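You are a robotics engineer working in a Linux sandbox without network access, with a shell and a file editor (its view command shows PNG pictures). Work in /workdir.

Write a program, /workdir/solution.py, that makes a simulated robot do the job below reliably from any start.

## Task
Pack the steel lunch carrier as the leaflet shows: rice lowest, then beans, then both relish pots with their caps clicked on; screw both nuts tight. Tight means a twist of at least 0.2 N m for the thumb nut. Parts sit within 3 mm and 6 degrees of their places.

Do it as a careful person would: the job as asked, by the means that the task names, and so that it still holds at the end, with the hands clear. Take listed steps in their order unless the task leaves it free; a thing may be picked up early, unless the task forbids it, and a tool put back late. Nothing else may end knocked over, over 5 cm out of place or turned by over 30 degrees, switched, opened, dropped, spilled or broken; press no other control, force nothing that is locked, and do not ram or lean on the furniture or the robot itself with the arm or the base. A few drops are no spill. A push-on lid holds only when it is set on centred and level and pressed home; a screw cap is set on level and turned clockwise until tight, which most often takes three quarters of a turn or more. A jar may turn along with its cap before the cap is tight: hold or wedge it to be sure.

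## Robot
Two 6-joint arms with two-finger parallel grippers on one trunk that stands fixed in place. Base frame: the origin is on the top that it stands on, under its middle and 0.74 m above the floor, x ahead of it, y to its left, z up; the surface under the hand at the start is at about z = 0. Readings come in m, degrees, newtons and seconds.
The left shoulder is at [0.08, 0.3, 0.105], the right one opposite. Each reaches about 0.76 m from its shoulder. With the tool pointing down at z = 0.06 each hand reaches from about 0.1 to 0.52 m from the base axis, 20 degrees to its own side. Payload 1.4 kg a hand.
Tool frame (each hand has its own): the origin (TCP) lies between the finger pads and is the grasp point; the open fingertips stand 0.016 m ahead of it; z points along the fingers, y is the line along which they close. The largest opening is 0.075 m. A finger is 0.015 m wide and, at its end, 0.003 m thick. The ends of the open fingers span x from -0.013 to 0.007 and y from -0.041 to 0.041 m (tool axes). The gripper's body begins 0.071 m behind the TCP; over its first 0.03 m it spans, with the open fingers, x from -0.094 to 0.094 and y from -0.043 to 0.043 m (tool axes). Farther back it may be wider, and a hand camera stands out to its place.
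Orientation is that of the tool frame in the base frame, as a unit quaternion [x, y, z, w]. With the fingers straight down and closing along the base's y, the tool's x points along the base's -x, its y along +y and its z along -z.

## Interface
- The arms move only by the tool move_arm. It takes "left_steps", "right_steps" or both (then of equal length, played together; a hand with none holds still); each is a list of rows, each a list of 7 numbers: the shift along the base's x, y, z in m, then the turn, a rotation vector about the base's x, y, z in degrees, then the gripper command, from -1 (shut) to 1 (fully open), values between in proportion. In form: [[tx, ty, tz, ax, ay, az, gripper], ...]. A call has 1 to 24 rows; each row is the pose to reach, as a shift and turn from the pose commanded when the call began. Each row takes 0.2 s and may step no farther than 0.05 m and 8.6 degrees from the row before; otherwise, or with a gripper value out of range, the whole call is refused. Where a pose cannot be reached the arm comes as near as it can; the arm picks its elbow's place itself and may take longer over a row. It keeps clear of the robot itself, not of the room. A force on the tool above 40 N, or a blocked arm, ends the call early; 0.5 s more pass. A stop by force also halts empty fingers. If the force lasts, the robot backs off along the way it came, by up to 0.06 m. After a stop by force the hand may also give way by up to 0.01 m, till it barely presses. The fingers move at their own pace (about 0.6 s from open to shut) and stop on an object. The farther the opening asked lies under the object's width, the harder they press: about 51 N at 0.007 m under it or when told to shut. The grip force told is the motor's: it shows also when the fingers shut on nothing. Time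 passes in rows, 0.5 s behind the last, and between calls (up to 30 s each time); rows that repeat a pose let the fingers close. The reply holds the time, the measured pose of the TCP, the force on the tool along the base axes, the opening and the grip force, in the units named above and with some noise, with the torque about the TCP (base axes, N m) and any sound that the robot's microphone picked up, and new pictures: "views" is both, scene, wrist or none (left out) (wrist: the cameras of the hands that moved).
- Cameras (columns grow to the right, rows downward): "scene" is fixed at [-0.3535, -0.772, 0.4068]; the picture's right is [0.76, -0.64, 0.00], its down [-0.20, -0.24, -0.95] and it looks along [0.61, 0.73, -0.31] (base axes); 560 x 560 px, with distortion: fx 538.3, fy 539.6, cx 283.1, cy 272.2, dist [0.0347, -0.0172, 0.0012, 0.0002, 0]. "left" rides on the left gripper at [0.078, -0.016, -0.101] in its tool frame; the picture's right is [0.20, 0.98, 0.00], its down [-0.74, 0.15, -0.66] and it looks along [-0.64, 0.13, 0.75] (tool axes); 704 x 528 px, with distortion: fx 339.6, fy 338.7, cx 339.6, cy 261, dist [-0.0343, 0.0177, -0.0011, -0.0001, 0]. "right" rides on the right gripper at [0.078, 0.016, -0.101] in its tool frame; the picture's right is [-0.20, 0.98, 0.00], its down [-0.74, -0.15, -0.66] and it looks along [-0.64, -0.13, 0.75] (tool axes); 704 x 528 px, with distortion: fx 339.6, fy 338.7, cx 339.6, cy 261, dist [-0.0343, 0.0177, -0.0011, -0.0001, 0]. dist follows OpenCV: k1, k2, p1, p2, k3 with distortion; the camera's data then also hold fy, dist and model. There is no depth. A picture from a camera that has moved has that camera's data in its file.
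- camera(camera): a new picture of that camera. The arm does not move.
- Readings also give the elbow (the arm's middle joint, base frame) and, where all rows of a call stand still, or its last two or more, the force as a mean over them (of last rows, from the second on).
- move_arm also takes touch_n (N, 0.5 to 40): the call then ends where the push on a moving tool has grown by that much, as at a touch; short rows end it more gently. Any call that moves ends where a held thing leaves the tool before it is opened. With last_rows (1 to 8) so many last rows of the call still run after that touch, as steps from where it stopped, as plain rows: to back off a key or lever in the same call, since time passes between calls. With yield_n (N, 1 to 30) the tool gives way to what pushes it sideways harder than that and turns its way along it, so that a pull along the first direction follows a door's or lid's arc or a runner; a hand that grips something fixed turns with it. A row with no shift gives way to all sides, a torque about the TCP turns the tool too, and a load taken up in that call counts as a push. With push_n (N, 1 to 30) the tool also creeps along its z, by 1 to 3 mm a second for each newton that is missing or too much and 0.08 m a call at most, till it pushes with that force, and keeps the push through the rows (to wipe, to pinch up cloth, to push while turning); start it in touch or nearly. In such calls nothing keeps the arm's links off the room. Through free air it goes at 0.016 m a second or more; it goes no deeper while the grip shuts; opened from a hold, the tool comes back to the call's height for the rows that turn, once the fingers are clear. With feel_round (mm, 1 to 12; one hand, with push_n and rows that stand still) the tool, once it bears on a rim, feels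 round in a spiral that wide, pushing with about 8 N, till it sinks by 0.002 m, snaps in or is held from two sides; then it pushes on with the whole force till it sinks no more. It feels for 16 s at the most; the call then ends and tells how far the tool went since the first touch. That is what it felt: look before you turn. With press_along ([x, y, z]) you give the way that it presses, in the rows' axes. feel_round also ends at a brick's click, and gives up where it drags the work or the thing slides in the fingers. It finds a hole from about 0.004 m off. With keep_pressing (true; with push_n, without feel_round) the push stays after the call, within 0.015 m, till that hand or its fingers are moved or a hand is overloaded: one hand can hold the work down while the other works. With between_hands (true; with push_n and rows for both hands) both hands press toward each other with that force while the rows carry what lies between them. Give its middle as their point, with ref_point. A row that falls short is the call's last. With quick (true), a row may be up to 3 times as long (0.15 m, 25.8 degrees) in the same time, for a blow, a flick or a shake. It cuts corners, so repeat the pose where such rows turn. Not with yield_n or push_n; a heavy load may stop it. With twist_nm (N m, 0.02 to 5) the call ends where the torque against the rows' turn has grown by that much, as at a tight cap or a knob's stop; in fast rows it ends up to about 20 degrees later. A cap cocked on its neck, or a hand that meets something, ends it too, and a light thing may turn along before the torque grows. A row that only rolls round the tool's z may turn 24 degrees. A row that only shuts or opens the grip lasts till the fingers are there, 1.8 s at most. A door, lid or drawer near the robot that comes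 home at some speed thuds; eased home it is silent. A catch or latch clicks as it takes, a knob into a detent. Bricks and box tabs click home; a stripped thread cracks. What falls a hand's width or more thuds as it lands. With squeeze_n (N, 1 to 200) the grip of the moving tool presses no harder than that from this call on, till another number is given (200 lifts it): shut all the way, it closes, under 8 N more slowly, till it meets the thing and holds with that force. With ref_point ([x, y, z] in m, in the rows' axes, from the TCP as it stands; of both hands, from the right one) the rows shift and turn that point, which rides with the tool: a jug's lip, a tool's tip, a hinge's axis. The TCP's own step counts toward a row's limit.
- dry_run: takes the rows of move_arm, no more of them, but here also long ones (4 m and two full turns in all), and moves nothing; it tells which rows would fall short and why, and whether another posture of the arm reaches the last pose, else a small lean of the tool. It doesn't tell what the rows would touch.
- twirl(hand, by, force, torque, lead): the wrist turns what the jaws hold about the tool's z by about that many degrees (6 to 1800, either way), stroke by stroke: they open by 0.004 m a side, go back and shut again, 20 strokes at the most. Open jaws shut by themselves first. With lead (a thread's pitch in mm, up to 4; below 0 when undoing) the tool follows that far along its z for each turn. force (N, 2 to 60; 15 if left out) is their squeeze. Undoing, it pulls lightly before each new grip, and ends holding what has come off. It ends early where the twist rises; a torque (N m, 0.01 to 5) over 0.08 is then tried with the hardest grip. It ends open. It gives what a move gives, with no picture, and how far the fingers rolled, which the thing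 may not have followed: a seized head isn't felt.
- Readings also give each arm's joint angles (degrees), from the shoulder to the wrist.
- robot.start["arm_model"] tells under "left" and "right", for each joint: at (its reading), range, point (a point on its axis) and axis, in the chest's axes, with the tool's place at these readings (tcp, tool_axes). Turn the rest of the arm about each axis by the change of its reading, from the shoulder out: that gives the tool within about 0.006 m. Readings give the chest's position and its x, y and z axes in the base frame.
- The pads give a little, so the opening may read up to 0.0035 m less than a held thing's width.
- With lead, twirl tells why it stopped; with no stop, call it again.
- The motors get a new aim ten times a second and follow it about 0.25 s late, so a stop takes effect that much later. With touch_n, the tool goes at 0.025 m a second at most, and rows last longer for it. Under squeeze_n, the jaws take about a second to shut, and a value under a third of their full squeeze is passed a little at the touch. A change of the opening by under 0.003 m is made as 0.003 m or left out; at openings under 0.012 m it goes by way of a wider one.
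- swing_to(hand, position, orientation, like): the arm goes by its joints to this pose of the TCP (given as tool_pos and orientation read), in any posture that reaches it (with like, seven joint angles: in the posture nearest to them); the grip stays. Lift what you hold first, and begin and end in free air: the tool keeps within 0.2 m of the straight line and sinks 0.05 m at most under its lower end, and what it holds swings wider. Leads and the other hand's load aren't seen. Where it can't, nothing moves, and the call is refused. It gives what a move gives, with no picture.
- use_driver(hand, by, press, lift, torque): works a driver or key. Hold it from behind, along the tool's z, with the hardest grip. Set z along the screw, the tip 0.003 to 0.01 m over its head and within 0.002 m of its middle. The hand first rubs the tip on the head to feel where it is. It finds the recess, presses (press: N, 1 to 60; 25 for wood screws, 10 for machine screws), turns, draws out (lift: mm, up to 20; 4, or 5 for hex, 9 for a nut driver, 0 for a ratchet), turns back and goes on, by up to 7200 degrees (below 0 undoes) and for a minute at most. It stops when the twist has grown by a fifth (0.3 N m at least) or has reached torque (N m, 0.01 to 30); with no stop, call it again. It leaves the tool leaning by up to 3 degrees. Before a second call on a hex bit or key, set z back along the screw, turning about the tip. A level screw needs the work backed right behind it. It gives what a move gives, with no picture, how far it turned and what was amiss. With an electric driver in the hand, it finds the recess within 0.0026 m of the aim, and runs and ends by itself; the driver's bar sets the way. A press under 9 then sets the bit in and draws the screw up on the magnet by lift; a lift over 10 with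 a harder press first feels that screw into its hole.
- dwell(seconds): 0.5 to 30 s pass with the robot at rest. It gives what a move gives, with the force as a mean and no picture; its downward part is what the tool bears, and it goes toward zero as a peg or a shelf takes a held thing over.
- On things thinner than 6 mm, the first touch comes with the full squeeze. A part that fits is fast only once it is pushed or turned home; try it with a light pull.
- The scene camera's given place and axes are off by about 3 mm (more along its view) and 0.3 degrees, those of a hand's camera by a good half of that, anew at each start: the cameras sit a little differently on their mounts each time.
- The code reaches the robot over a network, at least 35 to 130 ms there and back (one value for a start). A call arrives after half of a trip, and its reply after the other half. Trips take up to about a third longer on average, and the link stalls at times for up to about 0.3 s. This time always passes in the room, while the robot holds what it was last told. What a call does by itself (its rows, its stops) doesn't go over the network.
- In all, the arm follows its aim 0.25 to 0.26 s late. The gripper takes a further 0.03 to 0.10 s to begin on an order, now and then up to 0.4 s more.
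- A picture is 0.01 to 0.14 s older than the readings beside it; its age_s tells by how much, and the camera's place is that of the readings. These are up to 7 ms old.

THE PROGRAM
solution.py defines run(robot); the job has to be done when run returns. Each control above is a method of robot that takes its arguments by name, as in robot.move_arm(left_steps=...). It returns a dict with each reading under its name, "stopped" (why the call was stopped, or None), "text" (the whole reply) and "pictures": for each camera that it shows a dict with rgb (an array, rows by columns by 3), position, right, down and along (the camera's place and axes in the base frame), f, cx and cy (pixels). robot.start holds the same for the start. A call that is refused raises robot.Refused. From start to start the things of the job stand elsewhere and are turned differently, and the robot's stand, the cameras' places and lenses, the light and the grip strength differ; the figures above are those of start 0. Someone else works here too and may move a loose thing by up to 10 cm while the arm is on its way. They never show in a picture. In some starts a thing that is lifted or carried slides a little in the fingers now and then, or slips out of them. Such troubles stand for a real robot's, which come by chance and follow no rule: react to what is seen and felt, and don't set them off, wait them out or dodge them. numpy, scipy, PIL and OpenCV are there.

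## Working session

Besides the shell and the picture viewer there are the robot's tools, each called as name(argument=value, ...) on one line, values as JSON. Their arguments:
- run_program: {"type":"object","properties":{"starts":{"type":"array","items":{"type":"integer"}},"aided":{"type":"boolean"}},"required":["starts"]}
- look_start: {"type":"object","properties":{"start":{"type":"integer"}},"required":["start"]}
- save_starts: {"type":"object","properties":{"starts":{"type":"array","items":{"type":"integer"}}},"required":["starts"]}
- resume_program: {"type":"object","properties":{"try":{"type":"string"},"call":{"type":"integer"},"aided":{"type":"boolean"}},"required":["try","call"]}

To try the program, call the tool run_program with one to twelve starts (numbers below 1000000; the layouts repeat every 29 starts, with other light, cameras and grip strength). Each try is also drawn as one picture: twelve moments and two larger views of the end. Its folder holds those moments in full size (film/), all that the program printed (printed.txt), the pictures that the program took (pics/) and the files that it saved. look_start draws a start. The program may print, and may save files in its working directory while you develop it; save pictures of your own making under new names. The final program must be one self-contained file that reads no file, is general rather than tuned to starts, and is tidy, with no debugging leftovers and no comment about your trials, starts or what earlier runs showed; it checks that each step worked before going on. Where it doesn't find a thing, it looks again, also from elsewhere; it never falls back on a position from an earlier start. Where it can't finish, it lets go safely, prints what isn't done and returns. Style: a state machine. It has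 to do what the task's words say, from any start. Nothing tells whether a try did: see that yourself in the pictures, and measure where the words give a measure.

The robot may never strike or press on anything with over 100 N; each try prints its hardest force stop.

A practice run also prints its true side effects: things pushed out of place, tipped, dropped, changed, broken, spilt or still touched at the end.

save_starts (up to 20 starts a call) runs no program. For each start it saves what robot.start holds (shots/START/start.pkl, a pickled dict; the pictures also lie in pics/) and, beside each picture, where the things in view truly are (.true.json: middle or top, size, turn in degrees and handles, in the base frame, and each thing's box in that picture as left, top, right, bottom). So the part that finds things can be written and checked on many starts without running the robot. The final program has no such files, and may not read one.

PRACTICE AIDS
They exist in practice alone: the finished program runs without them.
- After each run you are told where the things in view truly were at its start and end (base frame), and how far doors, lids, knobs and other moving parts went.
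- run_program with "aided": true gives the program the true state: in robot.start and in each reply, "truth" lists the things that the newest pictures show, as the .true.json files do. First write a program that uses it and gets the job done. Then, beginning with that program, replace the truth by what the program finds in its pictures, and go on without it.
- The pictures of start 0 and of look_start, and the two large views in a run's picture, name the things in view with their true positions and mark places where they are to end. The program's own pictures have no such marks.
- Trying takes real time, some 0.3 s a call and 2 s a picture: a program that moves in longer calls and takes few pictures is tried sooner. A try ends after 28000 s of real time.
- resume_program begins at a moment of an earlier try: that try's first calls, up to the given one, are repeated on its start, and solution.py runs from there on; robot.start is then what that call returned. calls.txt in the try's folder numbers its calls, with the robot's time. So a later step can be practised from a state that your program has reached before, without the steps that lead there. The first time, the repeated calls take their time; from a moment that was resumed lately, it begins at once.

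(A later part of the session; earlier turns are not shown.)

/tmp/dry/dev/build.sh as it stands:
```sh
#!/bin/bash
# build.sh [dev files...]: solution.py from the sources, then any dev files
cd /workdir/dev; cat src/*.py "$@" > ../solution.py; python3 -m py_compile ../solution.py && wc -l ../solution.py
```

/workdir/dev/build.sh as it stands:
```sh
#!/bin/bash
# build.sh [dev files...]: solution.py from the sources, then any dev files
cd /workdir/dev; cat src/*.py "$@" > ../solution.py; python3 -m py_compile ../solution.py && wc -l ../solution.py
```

View /tmp/m.png

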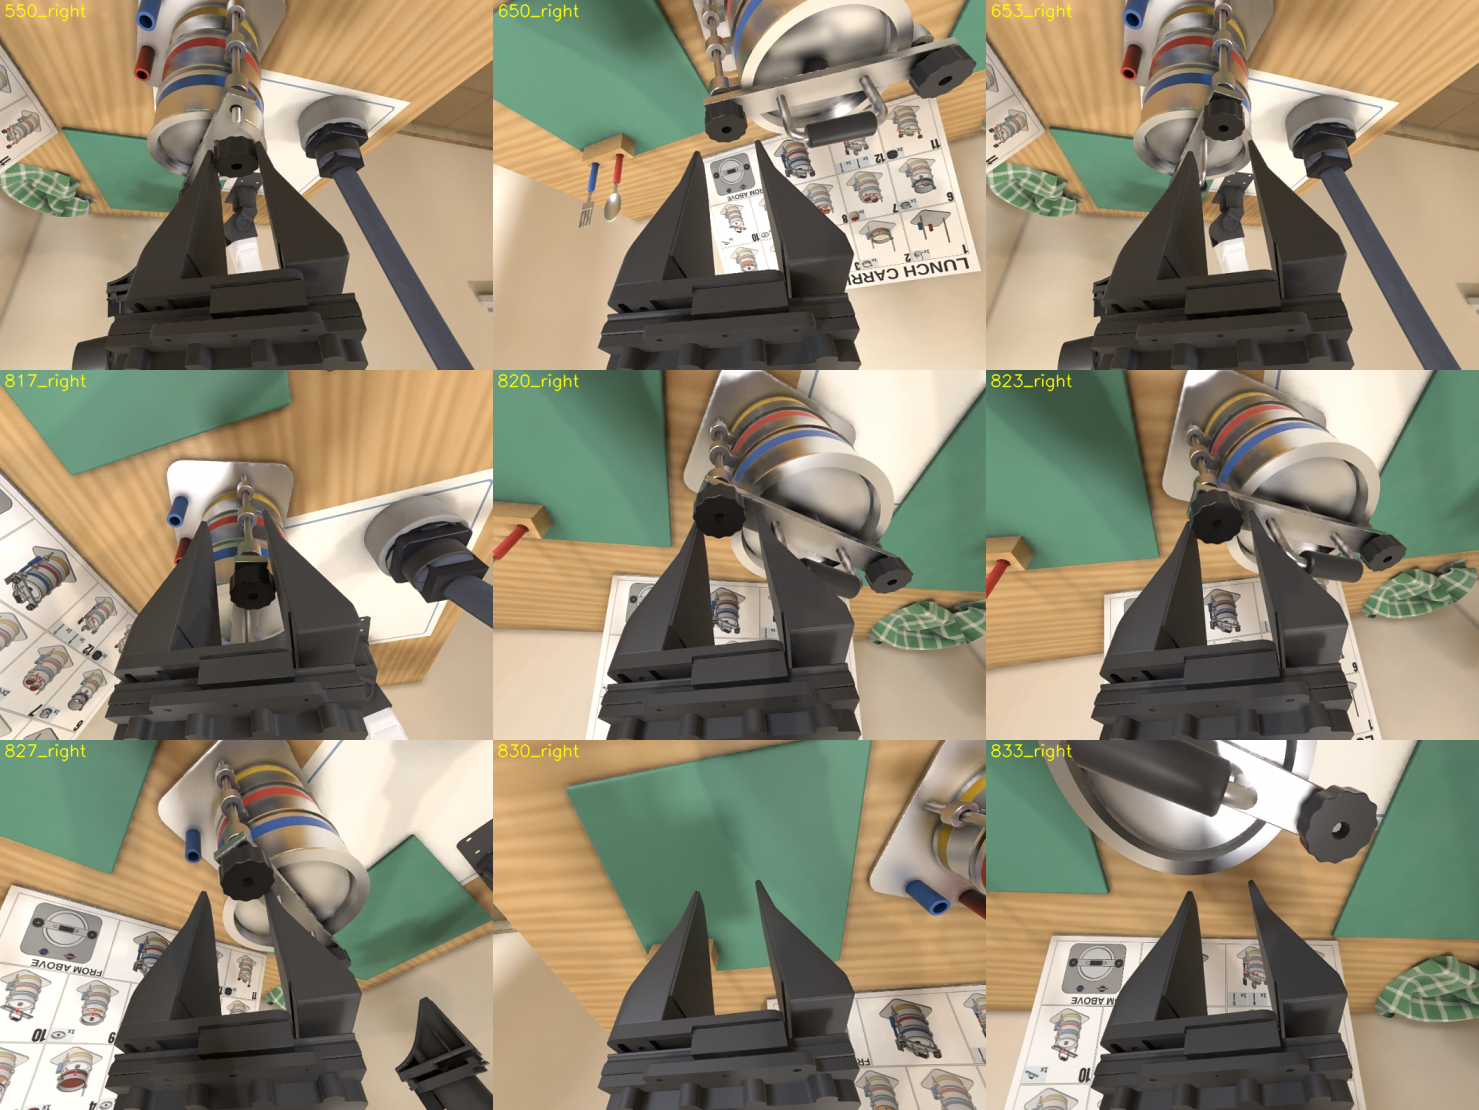

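```bash
cd /workdir/dev; cat src/h_hands.py src/f_world.py src/g_grips.py
```

```text
# ---------------------------------------------------------------- handling things by sight

class Hands(World):
    """Takes, carries and sets things, each time after a close look that trims the arm."""

    CLOSE = leeway(1.5, 1.5, 0.5, 0.3)
    NEARING = (12, 9, 6, 4, 3, 2, 2)
    searches = 0

    def close_look(self, arm):
        view = self.look(arm)
        view.spread = self.CLOSE
        if arm.load:
            self.see_load(arm, view)
        return view

    @staticmethod
    def trim(arm, view):
        arm.trim = view.tool @ inverse(arm.chain.tool_pose(view.q))
        if arm.load:
            arm.load.pose = view.tool @ arm.hold

    def see_load(self, arm, view):
        """Fit how the load sits in the fingers; that it has slid is believed only where it fits clearly better so."""
        load, held, fits = arm.load, view.tool @ arm.hold, []
        load.outline = join(load.part.outline, *load.part.foot)
        pinched = place(inverse(arm.hold), (0, 0, 5))
        if load.part in CUTLERY:
            firm, slid = leeway(0.5, 0.7, 0.5, 0.3), leeway(1, 5, 6, 0.3)
        else:
            firm, slid = leeway(0.7, 0.7, 0.7, 1.5), leeway(4, 4, 6, 4)
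        for spread, bonus, along in ((firm, 0.06, 0), (slid, 0, 0), (slid, 0, -4), (slid, 0, 4))[:4 if load.part is BAR else 2]:
            load.expect(held @ pose(X * along), spread, pinched)
            fits.append((fit_alone(view, load, self.NEARING) + bonus, load.pose))
        if max(quality for quality, _ in fits) < load.part.least:
            for drop, tip in itertools.product((0, 5, 10), (-8, 0, 8)):
                load.expect(turned_about(view.tool[:3, 3], view.tool[:3, 1] * tip * DEG) @ raised(held, -drop), slid, pinched)
                fits.append((fit_alone(view, load, self.NEARING[1:]) - 0.05, load.pose))
        believed = fits[:1] + [option for option in fits if option[0] > load.part.least]
        arm.hold_quality, load.pose = max(believed, key=lambda option: option[0])
        arm.hold = inverse(view.tool) @ load.pose
        say('   load', [round(float(q), 2) for q, _ in fits[:2]], len(fits), between(held, load.pose) * D6, arm.width)  #D

    def see_loose(self, arm, thing):
        """Look at a standing thing from close by."""
        view = self.close_look(arm)
        thing.outline = thing.part.outline
        standing = leeway(3, 0.1, 0.05, 8 if thing.part in CUTLERY else 2)
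        thing.expect(thing.pose, standing if tilt_of(thing.pose) < 0.5 else leeway(4, 3, 4, 4))
        quality = fit([view], thing, self.NEARING)
        say('   loose', quality, between(thing.expected, thing.pose) * D6, view.slack * D6); drawn(view, [thing], f'p{arm.robot.n}')  #D
        if quality < 0.85 * thing.part.least or norm(view.slack[:3]) > 6:
            thing.pose = thing.expected
            raise Lost(f"the {thing.part.name} is not where it was")
        if thing.part in TINS:
            thing.pose, quality = by_its_ears(view, thing.pose)
            if quality < 0.35 or abs(thing.strain[5]) > 10 * DEG:
                raise Trouble(f"the ears of the {thing.part.name} are not where they were")
        self.trim(arm, view)
        for other in self.things:
            if other not in (thing, *self.packed, *self.strays) and other.part not in CUTLERY and norm(other.at - thing.at) < 170:
                probe = Thing(other.part, other.pose, leeway(3, 0.1, 0.05, 3))
                say('    nb', other.part.name, tally([view], probe)[1] / len(probe.outline), fit_alone(view, Thing(other.part, other.pose, probe.spread), self.NEARING[1:])) if tally([view], probe)[1] > 0.2 * len(probe.outline) else 0  #D
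                if tally([view], probe)[1] > 0.3 * len(probe.outline) and fit_alone(view, probe, self.NEARING[1:]) < 0.3:
                    self.strays.append(other)
                    raise Strayed(f"a {other.part.name} nearby is not where it was")

    def carrier(self, spread):
        """The frame with all that is packed in it, as one thing."""
        top = max(thing.at[2] for thing in self.packed if thing.part in (FRAME, *TINS))
        shown = [thing for thing in self.packed if thing.part is not LID or thing.at[2] > top]
        outline = join(*[moved(thing.outline, inverse(self.frame.pose) @ thing.pose) for thing in shown])
        return Thing(Part("carrier", outline), self.frame.pose, spread)

    def move_carrier(self, T):
        shift = T @ inverse(self.frame.pose)
        for thing in self.packed:
            thing.pose = tidy_pose(place(shift, thing.at), (shift @ thing.pose)[:3, :3])

    def see_carrier(self, arm, base):
        """Look at the carrier, then at the one thing in it that is to bear the load."""
        first, fits = self.close_look(arm), []
        for spread, needed in ((leeway(0.7, 0.05, 0.03, 0.2), 0), (leeway(4, 0.05, 0.03, 4), 0.12)):
            view, carrier = copy.copy(first), self.carrier(spread)
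            adjust([(view, carrier)], self.NEARING)
            hits, count = tally([view], carrier)
            fits.append(((hits + 5) / (count + 20) - needed, view, carrier))
            say('   carrier', fits[-1][0], count, between(self.frame.pose, carrier.pose)[[0, 1, 5]] * D6[[0, 1, 5]], view.slack * D6, chance(view, carrier))  #D
        quality, view, carrier = max(fits, key=lambda option: option[0])
        drawn(view, [carrier] + [arm.load] * bool(arm.load), f'p{arm.robot.n}')  #D
        if quality < 0.25 or norm(view.slack[:3]) > 7:
            raise CarrierLost("the carrier is not where it was")
        self.move_carrier(carrier.pose)
        base.expect(base.pose, leeway(0.5, 0.1, 0.03, 0.3))
        fit_alone(view, base, (4, 3, 2, 2))
        say('   base', between(base.expected, base.pose) * D6)  #D
        self.trim(arm, view)
        return view

    def find_carrier(self, arm):
        """Look for the carrier from the arm's own side, keeping a load upright."""
        pitch = 180 - tilt_of(arm.hold) if arm.load else 25
        side = np.sign(arm.chain.foot[1])
        for x, y in ((240, 190), (300, 160), (200, 230)):
            spot = vec(self.frame.at[0] * 0.3 + x * 0.7, self.frame.at[1] + side * y, 170)
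            try:
                view = self.look_from(arm, (spot, heading(self.frame.at - spot), pitch))
            except Lost:
                raise
            except Trouble:
                continue
            carrier = self.carrier(STANDING)
            shown = carrier.outline[view.unblocked(view.trace(carrier.outline, carrier.pose)[0])]
            view.blockers = [arm.load] if arm.load else []
            found = [Thing(Part("carrier", shown), T) for T, _ in
                     search([view], thinned(shown, 120), carrier.pose, 111, 3, np.arange(-20, 21, 4), most=3)]
            fits = [(fit_alone(view, seen, self.NEARING), seen) for seen in found]
            quality, carrier = max(fits, key=lambda option: option[0], default=(0, None))
            say('  find carrier', quality, carrier and between(self.frame.pose, carrier.pose) * D6); drawn(view, [carrier] * bool(carrier), f'p{arm.robot.n}')  #D
            if quality > 0.4 and tally([view], carrier)[0] > 60:
                return self.move_carrier(carrier.pose)
        raise CarrierLost("the carrier was not found")

    def take(self, arm, thing, hand):
        """Look at a thing from just above, and shut the fingers on it."""
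        grip = GRIPS[thing.part]
        goal = thing.pose @ hand
        arm.move(raised(goal, 12), goal, step=12)
        arm.settle(goal, 0.9)
        if norm(arm.miss(goal)) > 3:
            raise Trouble(f"the fingers do not get round the {thing.part.name}")
        arm.load, arm.widths, arm.hold = thing, grip.widths, inverse(hand)
        arm.grip(0, squeeze_n=grip.squeeze)
        say('  shut', arm.width, arm.reply[arm.side + '_finger_force'], between(goal, arm.pose) * D6)  #D
        arm.hold = pose(place(inverse(arm.pose), goal[:3, 3]) * vec(1, 0, 1)) @ inverse(hand)

    def lift(self, arm, goal):
        arm.force, arm.force_point = Z * GRIPS[arm.load.part].weight, place(arm.hold, Z * 15)
        arm.move(goal, step=10)
        self.close_look(arm)

    @staticmethod
    def let_go(arm):
        """Ease off, open, and get clear of what was held."""
        thing = arm.load
        arm.relax()
        thing.pose, thing.outline = arm.pose @ arm.hold, thing.part.outline
        arm.grip(GRIPS[thing.part].opening)
        arm.load = None
        arm.move(arm.leaned(raised(arm.pose, 25), 1), step=10)

    def stand(self, arm, spot, hand):
        """Stand the load, taken with this hand pose, at a free spot; one that hangs lower or askew is let down less far."""
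        thing = arm.load
        beads = thing.part.beads[:, :3]
        goal = raised(spot @ hand, spot[2, 3] + beads[:, 2].min() - place(spot @ hand @ arm.hold, beads)[:, 2].min())
        self.go(arm, drawn_up(arm, thing.part, goal @ arm.hold, inverse(arm.hold), GRIPS[thing.part].lift))
        arm.move(raised(goal, 4), step=12)
        arm.move(raised(goal, -3), step=3, touching=True)
        self.let_go(arm)
        thing.pose = upright((*thing.at[:2], spot[2, 3]), yaw_of(thing.pose))

    def free_spot(self, arm, thing, hands):
        """A free spot among the surveyed things where the arm gets at a thing with all these hand poses, turned for the first."""
        obstacles = self.obstacles(thing)
        grid = self.AREAS[arm.side][:3, 3] + box(range(-150, 151, 10), range(-150, 151, 10), (0,))
        yaws = range(0, thing.part.period or 1, 30)
        spots = [upright(point, heading(point - arm.chain.foot) + yaw) for point in grid for yaw in yaws
                 if cv2.pointPolygonTest(self.floors[arm], tuple(point[:2]), True) > forms(thing.part)[0].radius]
        planes = np.min([form.planes[:-2] for form in forms(thing.part)], axis=0)
        gaps = [(place(inverse(T), obstacles[:, :3]) @ planes[:, :3].T + planes[:, 3]).max(1).min() for T in spots]
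        roomy = [T for T, gap in zip(spots, gaps) if gap > min(14, max(gaps) - 1) and gap > 5]
        options = []
        for T in sorted(roomy, key=lambda T: abs(norm(T[:3, 3] - arm.chain.foot) - 220))[:30 * len(yaws)]:
            rated = [turns(arm, thing.part, T, hand, obstacles)[0] for hand in hands]
            options.append((min(rating for rating, _ in rated), rated[0][1]))
            if options[-1][0] > 7:
                break
        rating, spot = max(options, key=lambda option: option[0], default=(0, None))
        say('  spot', len(roomy), len(options), rating, spot is not None and spot[:3, 3])  #D
        if rating <= 0:
            raise Trouble(f"there is no free spot for the {thing.part.name}")
        return spot

    def looks(self, arm, point, viewpoints=()):
        """Pictures of a point from above, each from another side, and then from these viewpoints."""
        goals = []
        for turn in np.roll((0, 35, -35), -self.searches):
            poses = [hand_pose((*point[:2], BOARD_TOP), heading(point - arm.chain.foot) + turn, pitch) @ pose(-Z * 145)
                     for pitch in (0, 8, 16, 24, -8, 32, -16)]
            goals += [T for T in poses if arm.margin(T) > 2 and arm.room(arm.solve(T)) > 9][:1]
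        for goal in goals + [arm.leaned(hand_pose(*viewpoint)) for viewpoint in viewpoints]:
            try:
                self.go(arm, goal)
            except Trouble:
                continue
            yield self.look(arm)

    def best_seen(self, view, thing, around, reach):
        """What a picture shows best of this thing near the pose around, apart from all others; or None."""
        view.blockers = others = [other for other in self.things if other is not thing]
        parts = forms(thing.part)
        found = [(quality, seen) for part in parts for quality, seen in spot_fallen(view, part, around, reach)
                 if all(norm(seen.at - other.at) > (60 if parts[0] in TINS else 20) for other in others)]
        quality, seen = max(found, key=lambda option: option[0], default=(0, None))
        say('  seen', thing.part.name, quality, seen and (seen.at, yaw_of(seen.pose), tilt_of(seen.pose))); drawn(view, [seen] * bool(seen), f'p{view.chain.mount[1, 3]:.0f}_{self.left.robot.n}')  #D
        return seen if seen and quality > seen.part.least else None

    def find(self, arm, thing):
        """Look for a thing that was moved or dropped, until a second picture from above bears a first one out."""
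        last = upright((*thing.at[:2], BOARD_TOP), yaw_of(thing.pose))
        for number, view in enumerate(self.looks(arm, thing.at, self.VIEWPOINTS[arm.side])):
            self.searches += 1
            guess = self.best_seen(view, thing, last, 120 if number < 3 else 200)
            if guess is None:
                continue
            found = self.best_seen(next(self.looks(arm, guess.at), view), thing, upright((*guess.at[:2], BOARD_TOP)), 18)
            if found:
                thing.part, thing.outline = found.part, found.outline
                return thing.expect(found.pose, STANDING)
        raise Trouble(f"the {thing.part.name} was not found")


# ---------------------------------------------------------------- what is known of the room

class World:
    """Both arms, and the things they have seen."""

    VIEWPOINTS = {
        "left": [((210, 314, 130), 0, 0), ((230, 400, 110), 35, 5), ((300, 290, 120), -70, 15), ((200, 200, 130), -20, 0),
                 ((300, 330, 120), 70, -10), ((330, 400, 130), 0, 0), ((330, 200, 130), -20, 0), ((170, 380, 150), 20, 15)],
        "right": [((200, -290, 130), 0, 0), ((210, -370, 100), -10, 0), ((220, -270, 130), 50, 0), ((270, -310, 190), -10, 15),
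                  ((220, -300, 130), -60, 10), ((200, -220, 150), 20, 0), ((240, -420, 180), -20, 5)]}
    FRAME_VIEWS = {"left": [((220, 60, 205), -65, 15), ((240, -10, 205), -90, 25), ((250, 130, 170), -80, 5)],
                   "right": [((220, -220, 205), 70, 15), ((170, -110, 205), 25, 15), ((190, -190, 205), 45, 15)]}
    AREAS = {"left": upright((270, 314, BOARD_TOP)), "right": upright((250, -320, BOARD_TOP), 90)}
    MIDDLE = upright((230, -80, 0), -90)
    STOCK = {"left": {LID: 3, RICE: 3}, "right": {CAP: 2, POT: 2, NUT: 2, BAR: 1, SPOON: 1, FORK: 1}}

    def __init__(self, robot):
        self.left, self.right = Arm(robot, "left"), Arm(robot, "right")
        for arm in (self.left, self.right):
            find_mount(View(robot.start["pictures"][arm.side], arm.chain, arm.q, arm.width))
        self.forget(0)

    def forget(self, attempt):
        """Begin a survey afresh; each new attempt looks from somewhat other places."""
        self.things, self.packed, self.strays, self.surveys, self.floors, self.frame = [], [], [], {}, {}, None
        self.fixtures = np.zeros((0, 4))
        self.shift = place(upright((0, 0, 15), 130 * attempt), 25 * X) * bool(attempt)

    def obstacles(self, *but):
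        clouds = [np.c_[place(thing.pose, thing.part.beads[:, :3]), thing.part.beads[:, 3]]
                  for thing in self.things if thing not in but]
        return np.vstack([self.fixtures] + clouds)

    def go(self, arm, goal):
        arm.travel(goal, self.obstacles(arm.load))

    def look(self, arm):
        view = arm.look()
        view.blockers = self.things
        return view

    def look_from(self, arm, viewpoint):
        self.go(arm, arm.leaned(shifted(hand_pose(*viewpoint), self.shift)))
        return self.look(arm)

    def survey(self, arm, reach):
        """Find the things on this arm's side, and calibrate the arm on them."""
        stock, area, known, views, found = self.STOCK[arm.side], self.AREAS[arm.side], list(self.things), [], []
        for number, viewpoint in enumerate(self.VIEWPOINTS[arm.side]):
            if number >= 3 and len(found) == sum(stock.values()):
                break
            view = self.look_from(arm, viewpoint)
            views.append(view)
            if found:
                line_up(view, found)
                calibrate(views, found, (8, 6, 4, 3, 2), 0.15)
            else:
                found = first_sight(view, next(iter(stock)), area, reach, 3)
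            found = sifted(views, found, stock)
            sure = [thing.part for thing in found if support(views, thing) > thing.part.least + 0.15]
            lacking = [part for part, count in stock.items() if sure.count(part) < count]
            found += [thing for part in lacking for thing in spot([view], part, area, reach, stock[part] + 1)]
            found = sifted(views, found, stock)
            self.things[:] = known + found
            calibrate(views, found)
        if len(found) < sum(stock.values()):
            raise Trouble(f"not all parts were found on the {arm.side}")
        self.surveys[arm] = views, found
        beads = np.vstack([place(thing.pose, thing.part.beads[:, :3]) for thing in found])
        self.floors[arm] = cv2.convexHull(beads[:, :2].astype(np.float32))
        return views, found

    def survey_board(self):
        views, found = self.survey(self.left, (180, 230))
        tins = [thing for thing in found if thing.part in TINS]
        likeness = [tin_likeness([view for view in views if support([view], tin) > 0.4], tin) for tin in tins]
        parts = max(itertools.permutations(TINS), key=lambda order: sum(like[part] for like, part in zip(likeness, order)))
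        for tin, part in zip(tins, parts):
            tin.part, tin.outline = part, part.outline

    def survey_tray(self):
        """Find the small parts; the block that holds the cutlery is where that stands."""
        _, found = self.survey(self.right, (150, 170))
        first, second = (thing.at for thing in found if thing.part in CUTLERY)
        block = upright((first + second) / 2, heading(first - second))
        self.fixtures = np.c_[place(block, BLOCK_EDGES), np.ones(len(BLOCK_EDGES))]

    def survey_frame(self, arm):
        """Find the frame, and tie this arm's calibration to it."""
        views, found = self.surveys[arm]
        frame, sightings = None, 0
        for viewpoint in self.FRAME_VIEWS[arm.side]:
            view = self.look_from(arm, viewpoint)
            for seen in spot([view], FRAME, frame.pose if frame else self.MIDDLE, 9 if frame else 110, turn=4 if frame else 28):
                frame = frame or seen
                view.slack[:3] += frame.at - seen.at
                view.update()
                views.append(view)
                sightings += 1
            if sightings == 2:
                break
        if frame is None:
            raise Trouble("the frame was not found")
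        calibrate(views, found + [frame], (6, 4, 3, 2, 2), 0.3)
        if self.frame:
            frame.expected, frame.spread = self.frame.pose, leeway(0.2, 0.2, 0.1, 0.1)
            calibrate(views, found + [frame])
        else:
            self.frame = frame
            self.things.append(frame)
            self.packed.append(frame)


# ---------------------------------------------------------------- choosing a grip

def pinch(point, yaw, pitch, floor):
    """The hand that pinches a part at point, with its fingertips at the height floor."""
    return hand_pose(point, yaw, pitch) @ pose((0, 0, (point[2] - floor - 16.5) / np.cos(pitch * DEG)))


@dataclass
class Grip:
    """Where and how a part is held: the opening before, the widths while held, its weight, and how far out the wrist may go."""

    spots: list
    floor: float
    pitches: tuple
    opening: float
    widths: tuple
    weight: float
    squeeze: float = 200.0
    lift: float = 30.0
    reach: float = np.inf

    def hands(self, pitches=()):
        return [pinch(point, yaw, pitch, self.floor) for pitch in pitches or self.pitches for point, yaw in self.spots]


def wall_spots(turns_, sides):
    """Places on a tin's rim, to the right (1) or left (-1) of its ears' line, turned this far round it."""
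    return [(place(upright((0, 0, 41), side * turn), -side * Y * RIM_RADIUS), side * turn) for turn in turns_ for side in sides]


def wall_grip(weight):
    """Held by its right wall, a tin leaves the frame in the camera's sight."""
    return Grip(wall_spots((12, -12, 24), (1,)), 36, (28, 34, 37), 18, (0.6, 6), weight)


GRIPS = {RICE: wall_grip(2.5), BEANS: wall_grip(2.5), RELISH: wall_grip(1.2),
         LID: Grip([(Z * 6.5, 0)], 2.2, (12, 20, 28, 35), 30, (13, 20), 0.5),
         POT: Grip([(Z * 12, 0)], 8, (0, 5, 35, 30, 40), 45, (33, 40), 0.3, squeeze=25),
         CAP: Grip([(Z * 5.5, 0)], 2, (8, 3, 32, 26), 45, (33, 40), 0.05, squeeze=20),
         BAR: Grip([((-7, 0, GRIP_HEIGHT), 0)], 27, (28, 20, 35), 28, (9, 16), 0.9),
         TOPPLED_BAR: Grip([((0, -26, 8), 90)], 1.5, (35, 27, 19), 72, (53, 62), 0.9, reach=345),
         **{tin: Grip([(Z * 92, 0), (Z * 92, 180)], 80, (0, 12, 24, -12), 72, (40, 50), 2) for tin in TOPPLED_TINS},
         NUT: Grip([(Z * 11, 0)], 4, (20, 16, 24, 12), 33, (21, 28), 0.1, squeeze=30),
         SPOON: Grip([(Z * 120, 0)], 110, (15, 8, 22), 18, (0.3, 12), 0.2, lift=45),
         FORK: Grip([(Z * 120, 0)], 110, (15, 22, 30, 8), 18, (0.3, 12), 0.2, lift=45)}


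def spare_hands(part):
    """Hand poses that serve only to move a part that stands close to the arm's foot, or lies the wrong way round."""
    grip = replace(GRIPS[part], spots=wall_spots((12, -12, 45, -45), SIDES)) if part in TINS else GRIPS[part]
    if part is TOPPLED_BAR:
        return [pinch(point, side * yaw, pitch, grip.floor)
                for pitch in (0, 12, 24, -12) for point, yaw in grip.spots for side in SIDES]
    hands = grip.hands((0, -12, -17, -22, -27))
    return hands + [shifted(hand, 4 * X) for hand in hands if part in (POT, CAP, NUT)]


def ease(arm, grip, T, obstacles, heights):
    """How far a hand pose, raised to these heights, keeps from the joints' limits, the robot's body and the obstacles."""
    least = 9.0
    for above in (raised(T, height) for height in heights):
        q = arm.solve(above)
        least = min(least, arm.chain.margin(q), grip.reach - norm(arm.wrist_offset(above)[:2]))
        if least < -6:
            return -np.inf
        gaps = [arm.clearance(above, opening, obstacles) for opening in (grip.opening, np.mean(grip.widths))]
        least = min(least, 0.6 * arm.room(q), 1.5 * min(gaps))
    return least - abs(q[5]) / 4


def turns(arm, part, T, hand, obstacles, heights=(0, 30)):
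    """The turns that leave a part at pose T the same, each with its ease for this hand pose, the easiest first."""
    poses = [T @ upright((0, 0, 0), turn) for turn in np.arange(0, 360, part.period or 8)]
    rated = [(ease(arm, GRIPS[part], turned @ hand, obstacles, heights), turned) for turned in poses]
    return sorted(rated, key=lambda option: -option[0])


def drawn_up(arm, part, T, hand, height):
    """The hand that holds a part this high above pose T; cutlery is turned in its hole as far as the joints need."""
    if part not in CUTLERY:
        return arm.eased(raised(T @ hand, height))
    poses = [raised(T @ upright((0, 0, 0), angle) @ hand, height) for angle in (0, 15, -15, 30, -30, 45, -45, 60, -60)]
    return next((above for above in poses if arm.margin(above) > 4), poses[0])


def suited_hands(arm, part, T, obstacles, heights):
    """The hand poses that suit a part's goal nearly as well as any does, the best first."""
    rated = [(min(turns(arm, part, T, hand, obstacles, heights)[0][0], 5.5), hand) for hand in GRIPS[part].hands()]
    rated.sort(key=lambda option: -option[0])
    say('  suited', [(round(e, 1), round(180 - tilt_of(h))) for e, h in rated[:5]])  #D
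    return [hand for rating, hand in rated if rating > max(rated[0][0] - 1.5, -2)]


def first_grasp(arm, things, hands, obstacles, failed, least):
    """A thing, turned as it is to be taken, and the first of these hand poses with which the arm gets at it."""
    def fresh(T):
        return all(norm(between(T, old) * vec(1, 1, 1, 60, 60, 60)) > 6 for old in failed)

    options = []
    for hand, thing in itertools.product(hands, things):
        rated = turns(arm, thing.part, thing.pose, hand, obstacles(thing), (0, 10 if thing.part in (POT, *CUTLERY) else 30))
        options += [(rating, thing, T, hand) for rating, T in rated if fresh(T @ hand)][:3]
        if any(option[0] > 5.5 for option in options):
            break
    options = sorted(options, key=lambda option: -option[0])[:8]
    for spare, (rating, thing, T, hand) in itertools.product((6, 2), options):
        if rating > least and arm.margin(T @ hand) > 0.7 and arm.allows(T @ hand, spare):
            say('  grasp', thing.part.name, rating, T[:3, 3], 'pitch', 180 - tilt_of(hand), 'yaw', wrap(heading((T @ hand)[:3, 1]) - 90))  #D
            thing.pose = T
            return thing, hand
    raise Trouble("no grip gets at it")


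def widest_arc(arm, nut, hand, obstacles):
    """The first and last yaw of the longest clockwise stroke with this hand pose, for a nut that ends at this point."""
    def free(yaw):
        return ease(arm, GRIPS[NUT], upright(nut, yaw) @ hand, obstacles, (-1, 14)) > 2.5

    run = max([list(run) for usable, run in itertools.groupby(range(220, -140, -5), free) if usable], key=len, default=[])
    if len(run) < 8:
        raise Trouble("the hand has no room to turn the nut")
    spare = max(len(run) - 25, 0) // 2
    return run[spare], run[-1 - spare]
```

```bash
cd /workdir/dev; L=$(ls ../runs/067_start149/pics/*_right.png | awk -F/ '{split($NF,a,"_"); print a[1]+0, $0}' | sort -n | awk '{print $2}' | tail -n 6); python3 mont.py /tmp/m.png 3 0.6 $L; cat src/d_arm.py; cat x11.py
```

```text
# ---------------------------------------------------------------- moving an arm

class Trouble(Exception):
    """A step did not work."""


class Lost(Trouble):
    """The step's thing is not where it was thought to be."""


class Strayed(Trouble):
    """A thing beside the step's thing is not where it was thought to be."""


class CarrierLost(Trouble):
    """The carrier is not where it was thought to be."""


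class Stuck(Trouble):
    """The load does not go into its place."""


class Arm:
    """Moves a hand through true poses, making up for the joints' friction and give.

    The trim is what the last picture showed the calibration to be off by, there. The joints are
    springs, so the hand exerts a force (to bear a load or to press) by being aimed beside its pose.
    """

    DRAG = vec(0.16, 0.22, 0.17, 0.21, 0.18, 0.17) * DEG
    PLAY = vec(0.12, 0, 0, 0, 0, 0) * DEG
    STIFFNESS = vec(80, 80, 80, 10, 10, 10) * 1000
    RAMP = 1.2 * DEG
    OPEN = 75.0
    BERTHS = (vec(12, 10, 52, 0), vec(6, 5, 30, 0), vec(2, 2, 5, 0))
    ELBOW_STOP = 154.0
    POST = np.array([(0, 0, z, 26) for z in range(0, 300, 20)])
    UPPER_ARM = np.array([(14, up, 48) for up in (3, 15, 28)] + [(5, up, 47) for up in range(45, 265, 20)])
    HAND_BALLS = np.array([(-37, 2, -127, 36), (70, 21, -115, 14), (57, 8, -129, 9)] + [
        (x, side * y, z, radius) for side in SIDES
        for x, y, z, radius in ((-3, 51, -70, 4), (-54, 36, -72, 18), (-81, 45, -83, 7), (-3, 30, -11, 1))])

    def __init__(self, robot, side):
        self.robot, self.side = robot, side
        self.chain = Chain(robot.start, side)
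        self.q, self.heard = self.chain.at, ""
        self.read(robot.start)
        self.opening = self.OPEN
        self.sag, self.trim = np.zeros(6), np.eye(4)
        self.force, self.force_point = np.zeros(3), np.zeros(3)
        self.load, self.hold, self.hold_quality, self.widths = None, np.eye(4), 1.0, (0, 0)
        self.take_stand()

    def read(self, reply):
        joints = vec(*reply[self.side + "_joint angles"])[self.chain.real] * DEG
        exact = self.chain.solve(read_pose(reply, self.side), joints, true=False)
        self.motors = joints if exact is None else exact
        self.q = np.clip(self.q, self.motors - self.PLAY, self.motors + self.PLAY)
        self.width = reply[self.side + "_width"] * 1000
        self.twist = reply[self.side + "_torque"][2]
        self.heard += reply.get("heard", "")
        self.reply = reply

    def take_stand(self, command=None):
        """Go on from this commanded pose, or else from the measured one."""
        self.command = self.chain.tool_pose(self.motors, true=False) if command is None else command
        self.aim, self.way, self.lean = self.q, np.zeros(6), np.zeros(6)

    @property
    def pose(self):
        return self.trim @ self.chain.tool_pose(self.q)

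    def give(self, q):
        """How far the joints must be aimed beside q for the hand to exert its force."""
        T, axes, points = self.chain.forward(q)
        return self.force @ self.chain.jacobian(place(T, self.force_point), axes, points)[:3] / self.STIFFNESS

    def wrist_offset(self, T):
        return place(T, (-44, 0, -180)) - self.chain.foot

    def solve(self, T):
        """Joint angles for a pose, found from a posture that faces its wrist."""
        facing = heading(self.wrist_offset(T))
        swing, roll = vec(facing, wrap(facing - heading(T[:3, 1]) + 90)) * np.sign(self.chain.axes[0, 2])
        return self.chain.solve(T, vec(swing, 0, 80, 70, 90, roll) * DEG)

    def margin(self, *poses):
        return min(self.chain.margin(self.solve(T)) for T in poses)

    def leaned(self, T, margin=3.0):
        """The pose, with the fingers leaning outward as far as the joints need."""
        axis = unit(np.cross(T[:3, 3] - self.chain.foot, Z))
        leans = [nudged(T, np.r_[0, 0, 0, axis * lean * DEG]) for lean in range(0, 40, 2)]
        return next((lean for lean in leans if self.margin(lean) > margin), T)

    def eased(self, T):
        """The pose, as far outward as the robot's body needs."""
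        outward = unit((T[:3, 3] - self.chain.foot) * vec(1, 1, 0))
        poses = [self.leaned(shifted(T, outward * out), 1) for out in range(0, 25, 6)]
        return next((pose_ for pose_ in poses if self.margin(pose_) > 1 and self.room(self.solve(pose_)) > 9), poses[0])

    @staticmethod
    def strides(twist, step):
        return int(max(norm(twist[:3]) / step, norm(twist[3:]) / (min(step, 24) / 4 * DEG))) + 1

    def plan(self, poses, q, step=30.0):
        """Joint angles along straight lines through the poses; None where one is out of reach."""
        path, start = [], self.chain.tool_pose(q)
        for goal in (inverse(self.trim) @ T for T in poses):
            twist = between(start, goal)
            count = self.strides(twist, step)
            for i in range(1, count + 1):
                q = self.chain.solve(nudged(start, twist * i / count), q)
                if self.chain.margin(q) < 0.3:
                    return None
                path.append(q)
            start = goal
        return path

    def rows(self, commands):
        twists = [between(self.command, T) for T in commands]
        return {self.side + "_steps": [[*map(float, np.r_[twist[:3] / 1000, twist[3:] / DEG]), 2 * self.opening / self.OPEN - 1]
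                                       for twist in twists]}

    def send(self, commands, **options):
        """Run rows; tells whether they all ran."""
        self.read(self.robot.move_arm(**self.rows(commands), **options))
        stopped = self.reply["stopped"] or ""
        short = next((text for key, text in self.reply.items() if "out of reach" in key), "")
        if stopped or short:
            self.take_stand(None if stopped else self.fallen_short([self.command, *commands], short))
        else:
            self.command = commands[-1]
        if self.load and not self.opening and ("left the tool" in stopped or not self.widths[0] <= self.width <= self.widths[1]):
            raise Lost(f"the {self.load.part.name} is not in the fingers")
        return not (stopped or short)

    @staticmethod
    def fallen_short(commands, text):
        """The pose that stays commanded after a row has fallen short, where the robot's words tell it."""
        told = re.search(r"row (\d+):.*short by ([\d.]+) m and ([\d.]+) degrees", text)
        if not told:
            return None
        row, shortfall = int(told[1]), vec(float(told[2]) * 1000, float(told[3]) * DEG)
        back = between(commands[row], commands[row - 1]).reshape(2, 3)
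        return nudged(commands[row], (unit(back) * np.minimum(shortfall, norm(back))[:, None]).ravel())

    def aimed(self, q):
        """The pose to command for these joint angles."""
        return self.chain.tool_pose(q + self.sag + self.lean + (self.DRAG + self.PLAY) * self.way, true=False)

    def play(self, path, touching=False, **options):
        """Play joint angles as rows; tells whether they all ran. In touch with something the sag is not learnt."""
        self.way, commands = self.way * touching, [self.command]
        for q in path:
            self.way = np.clip(self.way + (q - self.aim) / (0.1 * DEG), -1, 1)
            change = self.give(q) - self.lean
            self.aim, self.lean = q, self.lean + change / max(1, np.abs(change).max() / self.RAMP)
            twist = between(commands[-1], self.aimed(q))
            count = int(max(norm(twist[:3]) / 45, norm(twist[3:]) / (8 * DEG))) + 1
            commands += [nudged(commands[-1], twist * i / count) for i in range(1, count + 1)]
        if not all(self.send(commands[first:first + 24], **options) for first in range(1, len(commands), 24)):
            return False
        if not touching:
            self.learn_sag()
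        return True

    def learn_sag(self):
        """Learn from the last miss. A large sag that takes no force means that the robot has cut rows short at a limit."""
        if np.abs(self.sag).max() > DEG and norm(vec(*self.reply[self.side + "_contact_force"])) < 5:
            say('  rebase', self.sag / DEG)  #D
            self.sag = np.zeros(6)
            self.command = self.aimed(self.aim)
        error = self.aim - self.q
        self.sag = np.clip(self.sag + error * np.interp(np.abs(error) / DEG, (0.15, 0.6), (0.4, 0.9)), -2 * DEG, 2 * DEG)
        self.aim = self.q

    def move(self, *poses, step=30.0, touching=False, **options):
        """Go along straight lines; only a move in touch with something may be stopped, and tells whether it ran."""
        path = self.plan(poses, self.aim, step)
        if path is None:
            raise Trouble(f"the {self.side} arm cannot reach there")
        return self.follow(path + path[-1:], touching, **options)

    def follow(self, path, touching=False, **options):
        ran = self.play(path, touching, **options)
        if not (ran or touching):
            raise Trouble(f"the {self.side} arm was stopped on its way")
        return ran

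    def miss(self, goal, points=((0, 0, 0),)):
        """How far these points of the tool are from where the goal has them."""
        return place(self.pose, points) - place(goal, points)

    def settle(self, goal, within=0.7, points=((0, 0, 0),), tries=6):
        for _ in range(tries):
            if norm(self.miss(goal, points) * vec(1, 1, 0.6)).max() < within:
                break
            self.move(goal, step=15)

    def press(self, force, point):
        """Stay where the hand is, and exert this force at a point of the tool."""
        self.force, self.force_point = force, point
        rows = int(np.abs(self.give(self.q) - self.lean).max() / self.RAMP) + 3
        return self.play([self.q] * rows, touching=True)

    def relax(self):
        self.press(np.zeros(3), self.force_point)

    def grip(self, opening, **options):
        self.opening = opening
        self.send([self.command] * 2, **options)

    def look(self):
        self.read(self.robot.dwell(seconds=0.5))
        picture = self.robot.camera(camera=self.side)["pictures"][self.side]
        view = View(picture, self.chain, self.q, self.width).hide_hand()
        view.slack = between(view.pose, self.trim @ view.pose)
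        view.update()
        return view

    def room(self, q):
        """The gap that the robot, going by its motors, reckons between the hand and its own body."""
        T, axes, joints = self.chain.forward(q, true=False)
        balls = self.HAND_BALLS * vec(1, np.sign(self.chain.mount[1, 3]), 1, 1)
        up = unit(joints[2] - joints[1])
        upper_arm = joints[1] + self.UPPER_ARM[:, :2] @ np.array([np.cross(axes[1], up), up])
        body = np.vstack([np.c_[upper_arm, self.UPPER_ARM[:, 2]], np.r_[joints[0], 50], self.POST])
        gaps = norm(place(T, balls[:, :3])[:, None] - body[:, :3]) - balls[:, 3:] - body[:, 3]
        return min(gaps.min(), 2 * (self.ELBOW_STOP - q[2] / DEG))

    def allows(self, T, spare):
        """Whether the robot itself would take the hand down to this pose, and this much nearer to the arm's foot."""
        q = self.solve(T)
        if self.room(q) > 20:
            return True
        stops = [*np.linspace(self.q, self.solve(self.eased(raised(T, 30))), 5)[1:], q]
        way = [self.chain.tool_pose(stop, true=False) for stop in stops]
        way.append(shifted(way[-1], spare * unit(self.chain.foot - T[:3, 3])))
        return "fall short" not in self.robot.dry_run(**self.rows(way))["text"]

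    def clearance(self, T, opening, obstacles, hold=None):
        """The least gap between the obstacles and the hand at pose T, with its load if that is held at hold."""
        points = place(inverse(T), obstacles[:, :3])
        near = norm(points - vec(-10, 0, -50)) < 200
        bodies = [(points[near], planes) for planes in hand_hulls(round(opening), round(self.chain.mount[1, 3]))]
        if hold is not None:
            bodies.append((place(inverse(hold), points[near]), self.load.part.planes))
        distances = [(inner @ planes[:, :3].T + planes[:, 3]).max(1) for inner, planes in bodies]
        return (np.array(distances) - obstacles[near, 3]).min(initial=50)

    def gaps(self, T, q, obstacles):
        """How far the hand and its load keep from the obstacles, the robot's body, the board, and a tilt that spills."""
        lowest, tilt = place(T, box((-7, 7), (-40, 40), (15,)))[:, 2].min(), 0
        if self.load:
            lowest = min(lowest, place(T @ self.hold, self.load.part.beads[:, :3])[:, 2].min())
            tilt = tilt_of(T @ self.hold) * (self.load.part in (POT, *TINS))
        clearance = self.clearance(T, max(self.width, self.opening), obstacles, self.hold if self.load else None)
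        return vec(clearance, self.room(q), lowest - BOARD_TOP, 25 - tilt)

    def swing(self, first, last):
        """Joint angles evenly between two postures."""
        poses = [self.chain.tool_pose(q) for q in np.linspace(first, last, 6)]
        count = max(self.strides(5 * between(a, b), 12) for a, b in zip(poses, poses[1:]))
        return list(np.linspace(first, last, count + 1))

    def exits(self, q, unwind, free):
        """The free ways from a posture up and outward that take this share out of the wrist's roll, each with its cost."""
        T, found = self.chain.tool_pose(q), [(0, [q])]
        outward, turn = unit((T[:3, 3] - self.chain.foot) * vec(1, 1, 0)), Z * unwind * q[5] * self.chain.axes[0, 2]
        for out, rise in itertools.product((0, 20, 45), (15, 30, 50, 80, 110, 140, 170, 200)):
            way = T[2, 3] + rise < 290 and self.plan([self.leaned(nudged(T, np.r_[Z * rise + outward * out, turn]))], q, 12)
            if way and all(map(free, way)):
                found.append((rise + out, [q] + way))
        return found

    def travel(self, goal, obstacles):
        """Go to a pose by the shortest free way: out of the present pose, round the arm's foot, and in to the goal."""
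        self.trim = np.eye(4)
        last = self.solve(goal)
        if self.chain.margin(last) < 0.3:
            raise Trouble(f"the {self.side} arm cannot reach there")
        ends = [(T, self.gaps(T, q, obstacles)) for T, q in ((self.pose, self.q), (goal, last))]

        def keeps(berth, q):
            T = self.chain.tool_pose(q)
            needed = [gaps - 2 + vec(0.3, 0.3, 1, 0.3) * max(0, norm((T - end)[:2, 3]) - 15) for end, gaps in ends]
            return (self.gaps(T, q, obstacles) >= np.min(needed + [berth], 0)).all()

        def ways(free):
            yield [self.q], [last]
            outs, backs = [], []
            for unwind in (0, 0.5):
                outs += self.exits(self.q, unwind, free)
                backs += self.exits(last, unwind, free)
                for (_, out), (_, back) in sorted(itertools.product(outs, backs), key=lambda pair: pair[0][0] + pair[1][0]):
                    yield out, back

        for berth in self.BERTHS:
            free = functools.partial(keeps, berth)
            for out, back in ways(free):
                across = self.swing(out[-1], back[-1])
                if all(free(q) for first in range(4) for q in across[first::4]):
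                    say('  narrow', berth) if berth[0] < 10 else 0  #D
                    return self.follow([q for leg in (out, across, back[::-1]) for q in leg[:0:-2][::-1]] + [last])
        raise Trouble(f"the {self.side} arm has no free way there")
def run(robot):
    r=Rec(robot); W=Packer(r)
    W.run(W.survey_all)
```

View /tmp/m.png

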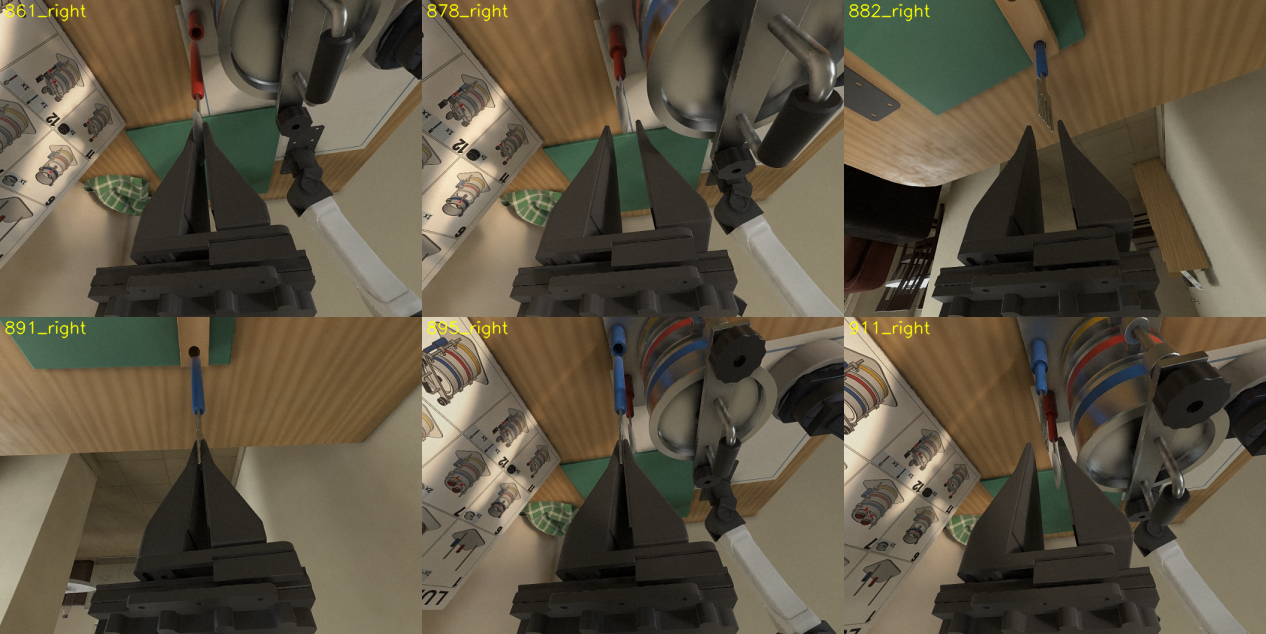

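```bash
cd /workdir/dev; ./build.sh rec.py x11.py
```

```text
2174 ../solution.py
```

run_program(starts=[147,148], aided=true)

```text
start 147: the program ran to its end; ended at 1622 s after 876 calls; force stops 0; side effects: none; picture: runs/068_start147/film.png
truly, at the start (base frame, m): lunch carrier frame middle [0.215, -0.077, 0.084], turned -98.0 degrees; rice tin middle [0.205, 0.314, 0.031], turned 0.0 degrees; dished tin lid middle [0.363, 0.444, 0.015], turned 180.0 degrees; bean tin middle [0.205, 0.184, 0.031], turned 0.0 degrees; dished tin lid middle [0.363, 0.314, 0.015], turned 180.0 degrees; relish tin middle [0.205, 0.444, 0.031], turned 0.0 degrees; dished tin lid middle [0.363, 0.184, 0.015], turned 180.0 degrees; relish pot middle [0.16, -0.221, 0.02], turned 180.0 degrees; relish pot middle [0.16, -0.289, 0.02], turned 180.0 degrees; carrying bar middle [0.29, -0.266, 0.032], turned -90.0 degrees; red lunch spoon middle [0.32, -0.356, 0.078], turned -90.0 degrees; blue lunch fork middle [0.32, -0.406, 0.077], turned -90.0 degrees; relish pot cap middle [0.228, -0.221, 0.013], turned 180.0 degrees; thumb nut middle [0.16, -0.396, 0.016], turned 180.0 degrees; relish pot cap middle [0.228, -0.289, 0.013], turned 180.0 degrees; thumb nut middle [0.228, -0.396, 0.016], turned 180.0 degrees
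truly, at the end (base frame, m): lunch carrier frame middle [0.215, -0.077, 0.084], turned -99.0 degrees; rice tin middle [0.201, -0.074, 0.029], turned -98.0 degrees; dished tin lid middle [0.201, -0.074, 0.143], turned 81.0 degrees; bean tin middle [0.2, -0.075, 0.077], turned -99.0 degrees; dished tin lid middle [0.201, -0.074, 0.095], turned 137.0 degrees; relish tin middle [0.201, -0.074, 0.125], turned -99.0 degrees; dished tin lid middle [0.201, -0.075, 0.047], turned 178.0 degrees; carrying bar middle [0.201, -0.075, 0.173], turned -99.0 degrees; red lunch spoon middle [0.276, -0.056, 0.076], turned 82.0 degrees; blue lunch fork middle [0.267, -0.115, 0.075], turned 81.0 degrees; thumb nut middle [0.191, -0.138, 0.164], turned 3.0 degrees; thumb nut middle [0.21, -0.011, 0.164], turned -1.0 degrees; large green board middle [0.275, 0.314, 0.004], turned -90.0 degrees; small green board middle [0.245, -0.311, 0.019], turned -90.0 degrees; green checked napkin middle [0.552, 0.398, 0.02], its own corners [[0.562, 0.414, 0.001], [0.458, 0.465, 0.001], [0.479, 0.312, 0.001], [0.632, 0.33, 0.011]], 27% lying open; lunch carrier leaflet middle [0.535, -0.076, 0.133], turned -90.0 degrees
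The lunch carrier is packed.

start 148: the program ran to its end; ended at 1575 s after 862 calls; force stops 0; side effects: none; picture: runs/068_start148/film.png
truly, at the start (base frame, m): lunch carrier frame middle [0.196, -0.071, 0.084], turned -105.0 degrees; rice tin middle [0.205, 0.314, 0.031], turned 0.0 degrees; dished tin lid middle [0.363, 0.444, 0.015], turned 180.0 degrees; bean tin middle [0.205, 0.184, 0.031], turned 0.0 degrees; dished tin lid middle [0.363, 0.314, 0.015], turned 180.0 degrees; relish tin middle [0.205, 0.444, 0.031], turned 0.0 degrees; dished tin lid middle [0.363, 0.184, 0.015], turned 180.0 degrees; relish pot middle [0.163, -0.226, 0.02], turned 179.0 degrees; relish pot middle [0.162, -0.294, 0.02], turned 179.0 degrees; carrying bar middle [0.292, -0.273, 0.032], turned -91.0 degrees; red lunch spoon middle [0.321, -0.363, 0.078], turned -91.0 degrees; blue lunch fork middle [0.321, -0.413, 0.077], turned -91.0 degrees; relish pot cap middle [0.231, -0.227, 0.013], turned 179.0 degrees; thumb nut middle [0.161, -0.401, 0.016], turned 179.0 degrees; relish pot cap middle [0.23, -0.295, 0.013], turned 179.0 degrees; thumb nut middle [0.229, -0.402, 0.016], turned 179.0 degrees
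truly, at the end (base frame, m): lunch carrier frame middle [0.196, -0.071, 0.084], turned -105.0 degrees; rice tin middle [0.182, -0.067, 0.029], turned -105.0 degrees; dished tin lid middle [0.182, -0.065, 0.143], turned 75.0 degrees; bean tin middle [0.182, -0.066, 0.077], turned -105.0 degrees; dished tin lid middle [0.183, -0.066, 0.095], turned 130.0 degrees; relish tin middle [0.182, -0.066, 0.125], turned -105.0 degrees; dished tin lid middle [0.182, -0.067, 0.047], turned 169.0 degrees; carrying bar middle [0.183, -0.067, 0.173], turned -105.0 degrees; red lunch spoon middle [0.26, -0.056, 0.076], turned 75.0 degrees; blue lunch fork middle [0.243, -0.115, 0.075], turned 75.0 degrees; thumb nut middle [0.165, -0.129, 0.164], turned -143.0 degrees; thumb nut middle [0.198, -0.005, 0.164], turned 0.0 degrees; large green board middle [0.275, 0.314, 0.004], turned -90.0 degrees; small green board middle [0.247, -0.317, 0.019], turned -91.0 degrees; green checked napkin middle [0.552, 0.398, 0.02], its own corners [[0.562, 0.414, 0.001], [0.458, 0.465, 0.001], [0.479, 0.312, 0.001], [0.632, 0.33, 0.011]], 27% lying open; lunch carrier leaflet middle [0.514, -0.105, 0.133], turned -88.0 degrees
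The lunch carrier is packed.
```

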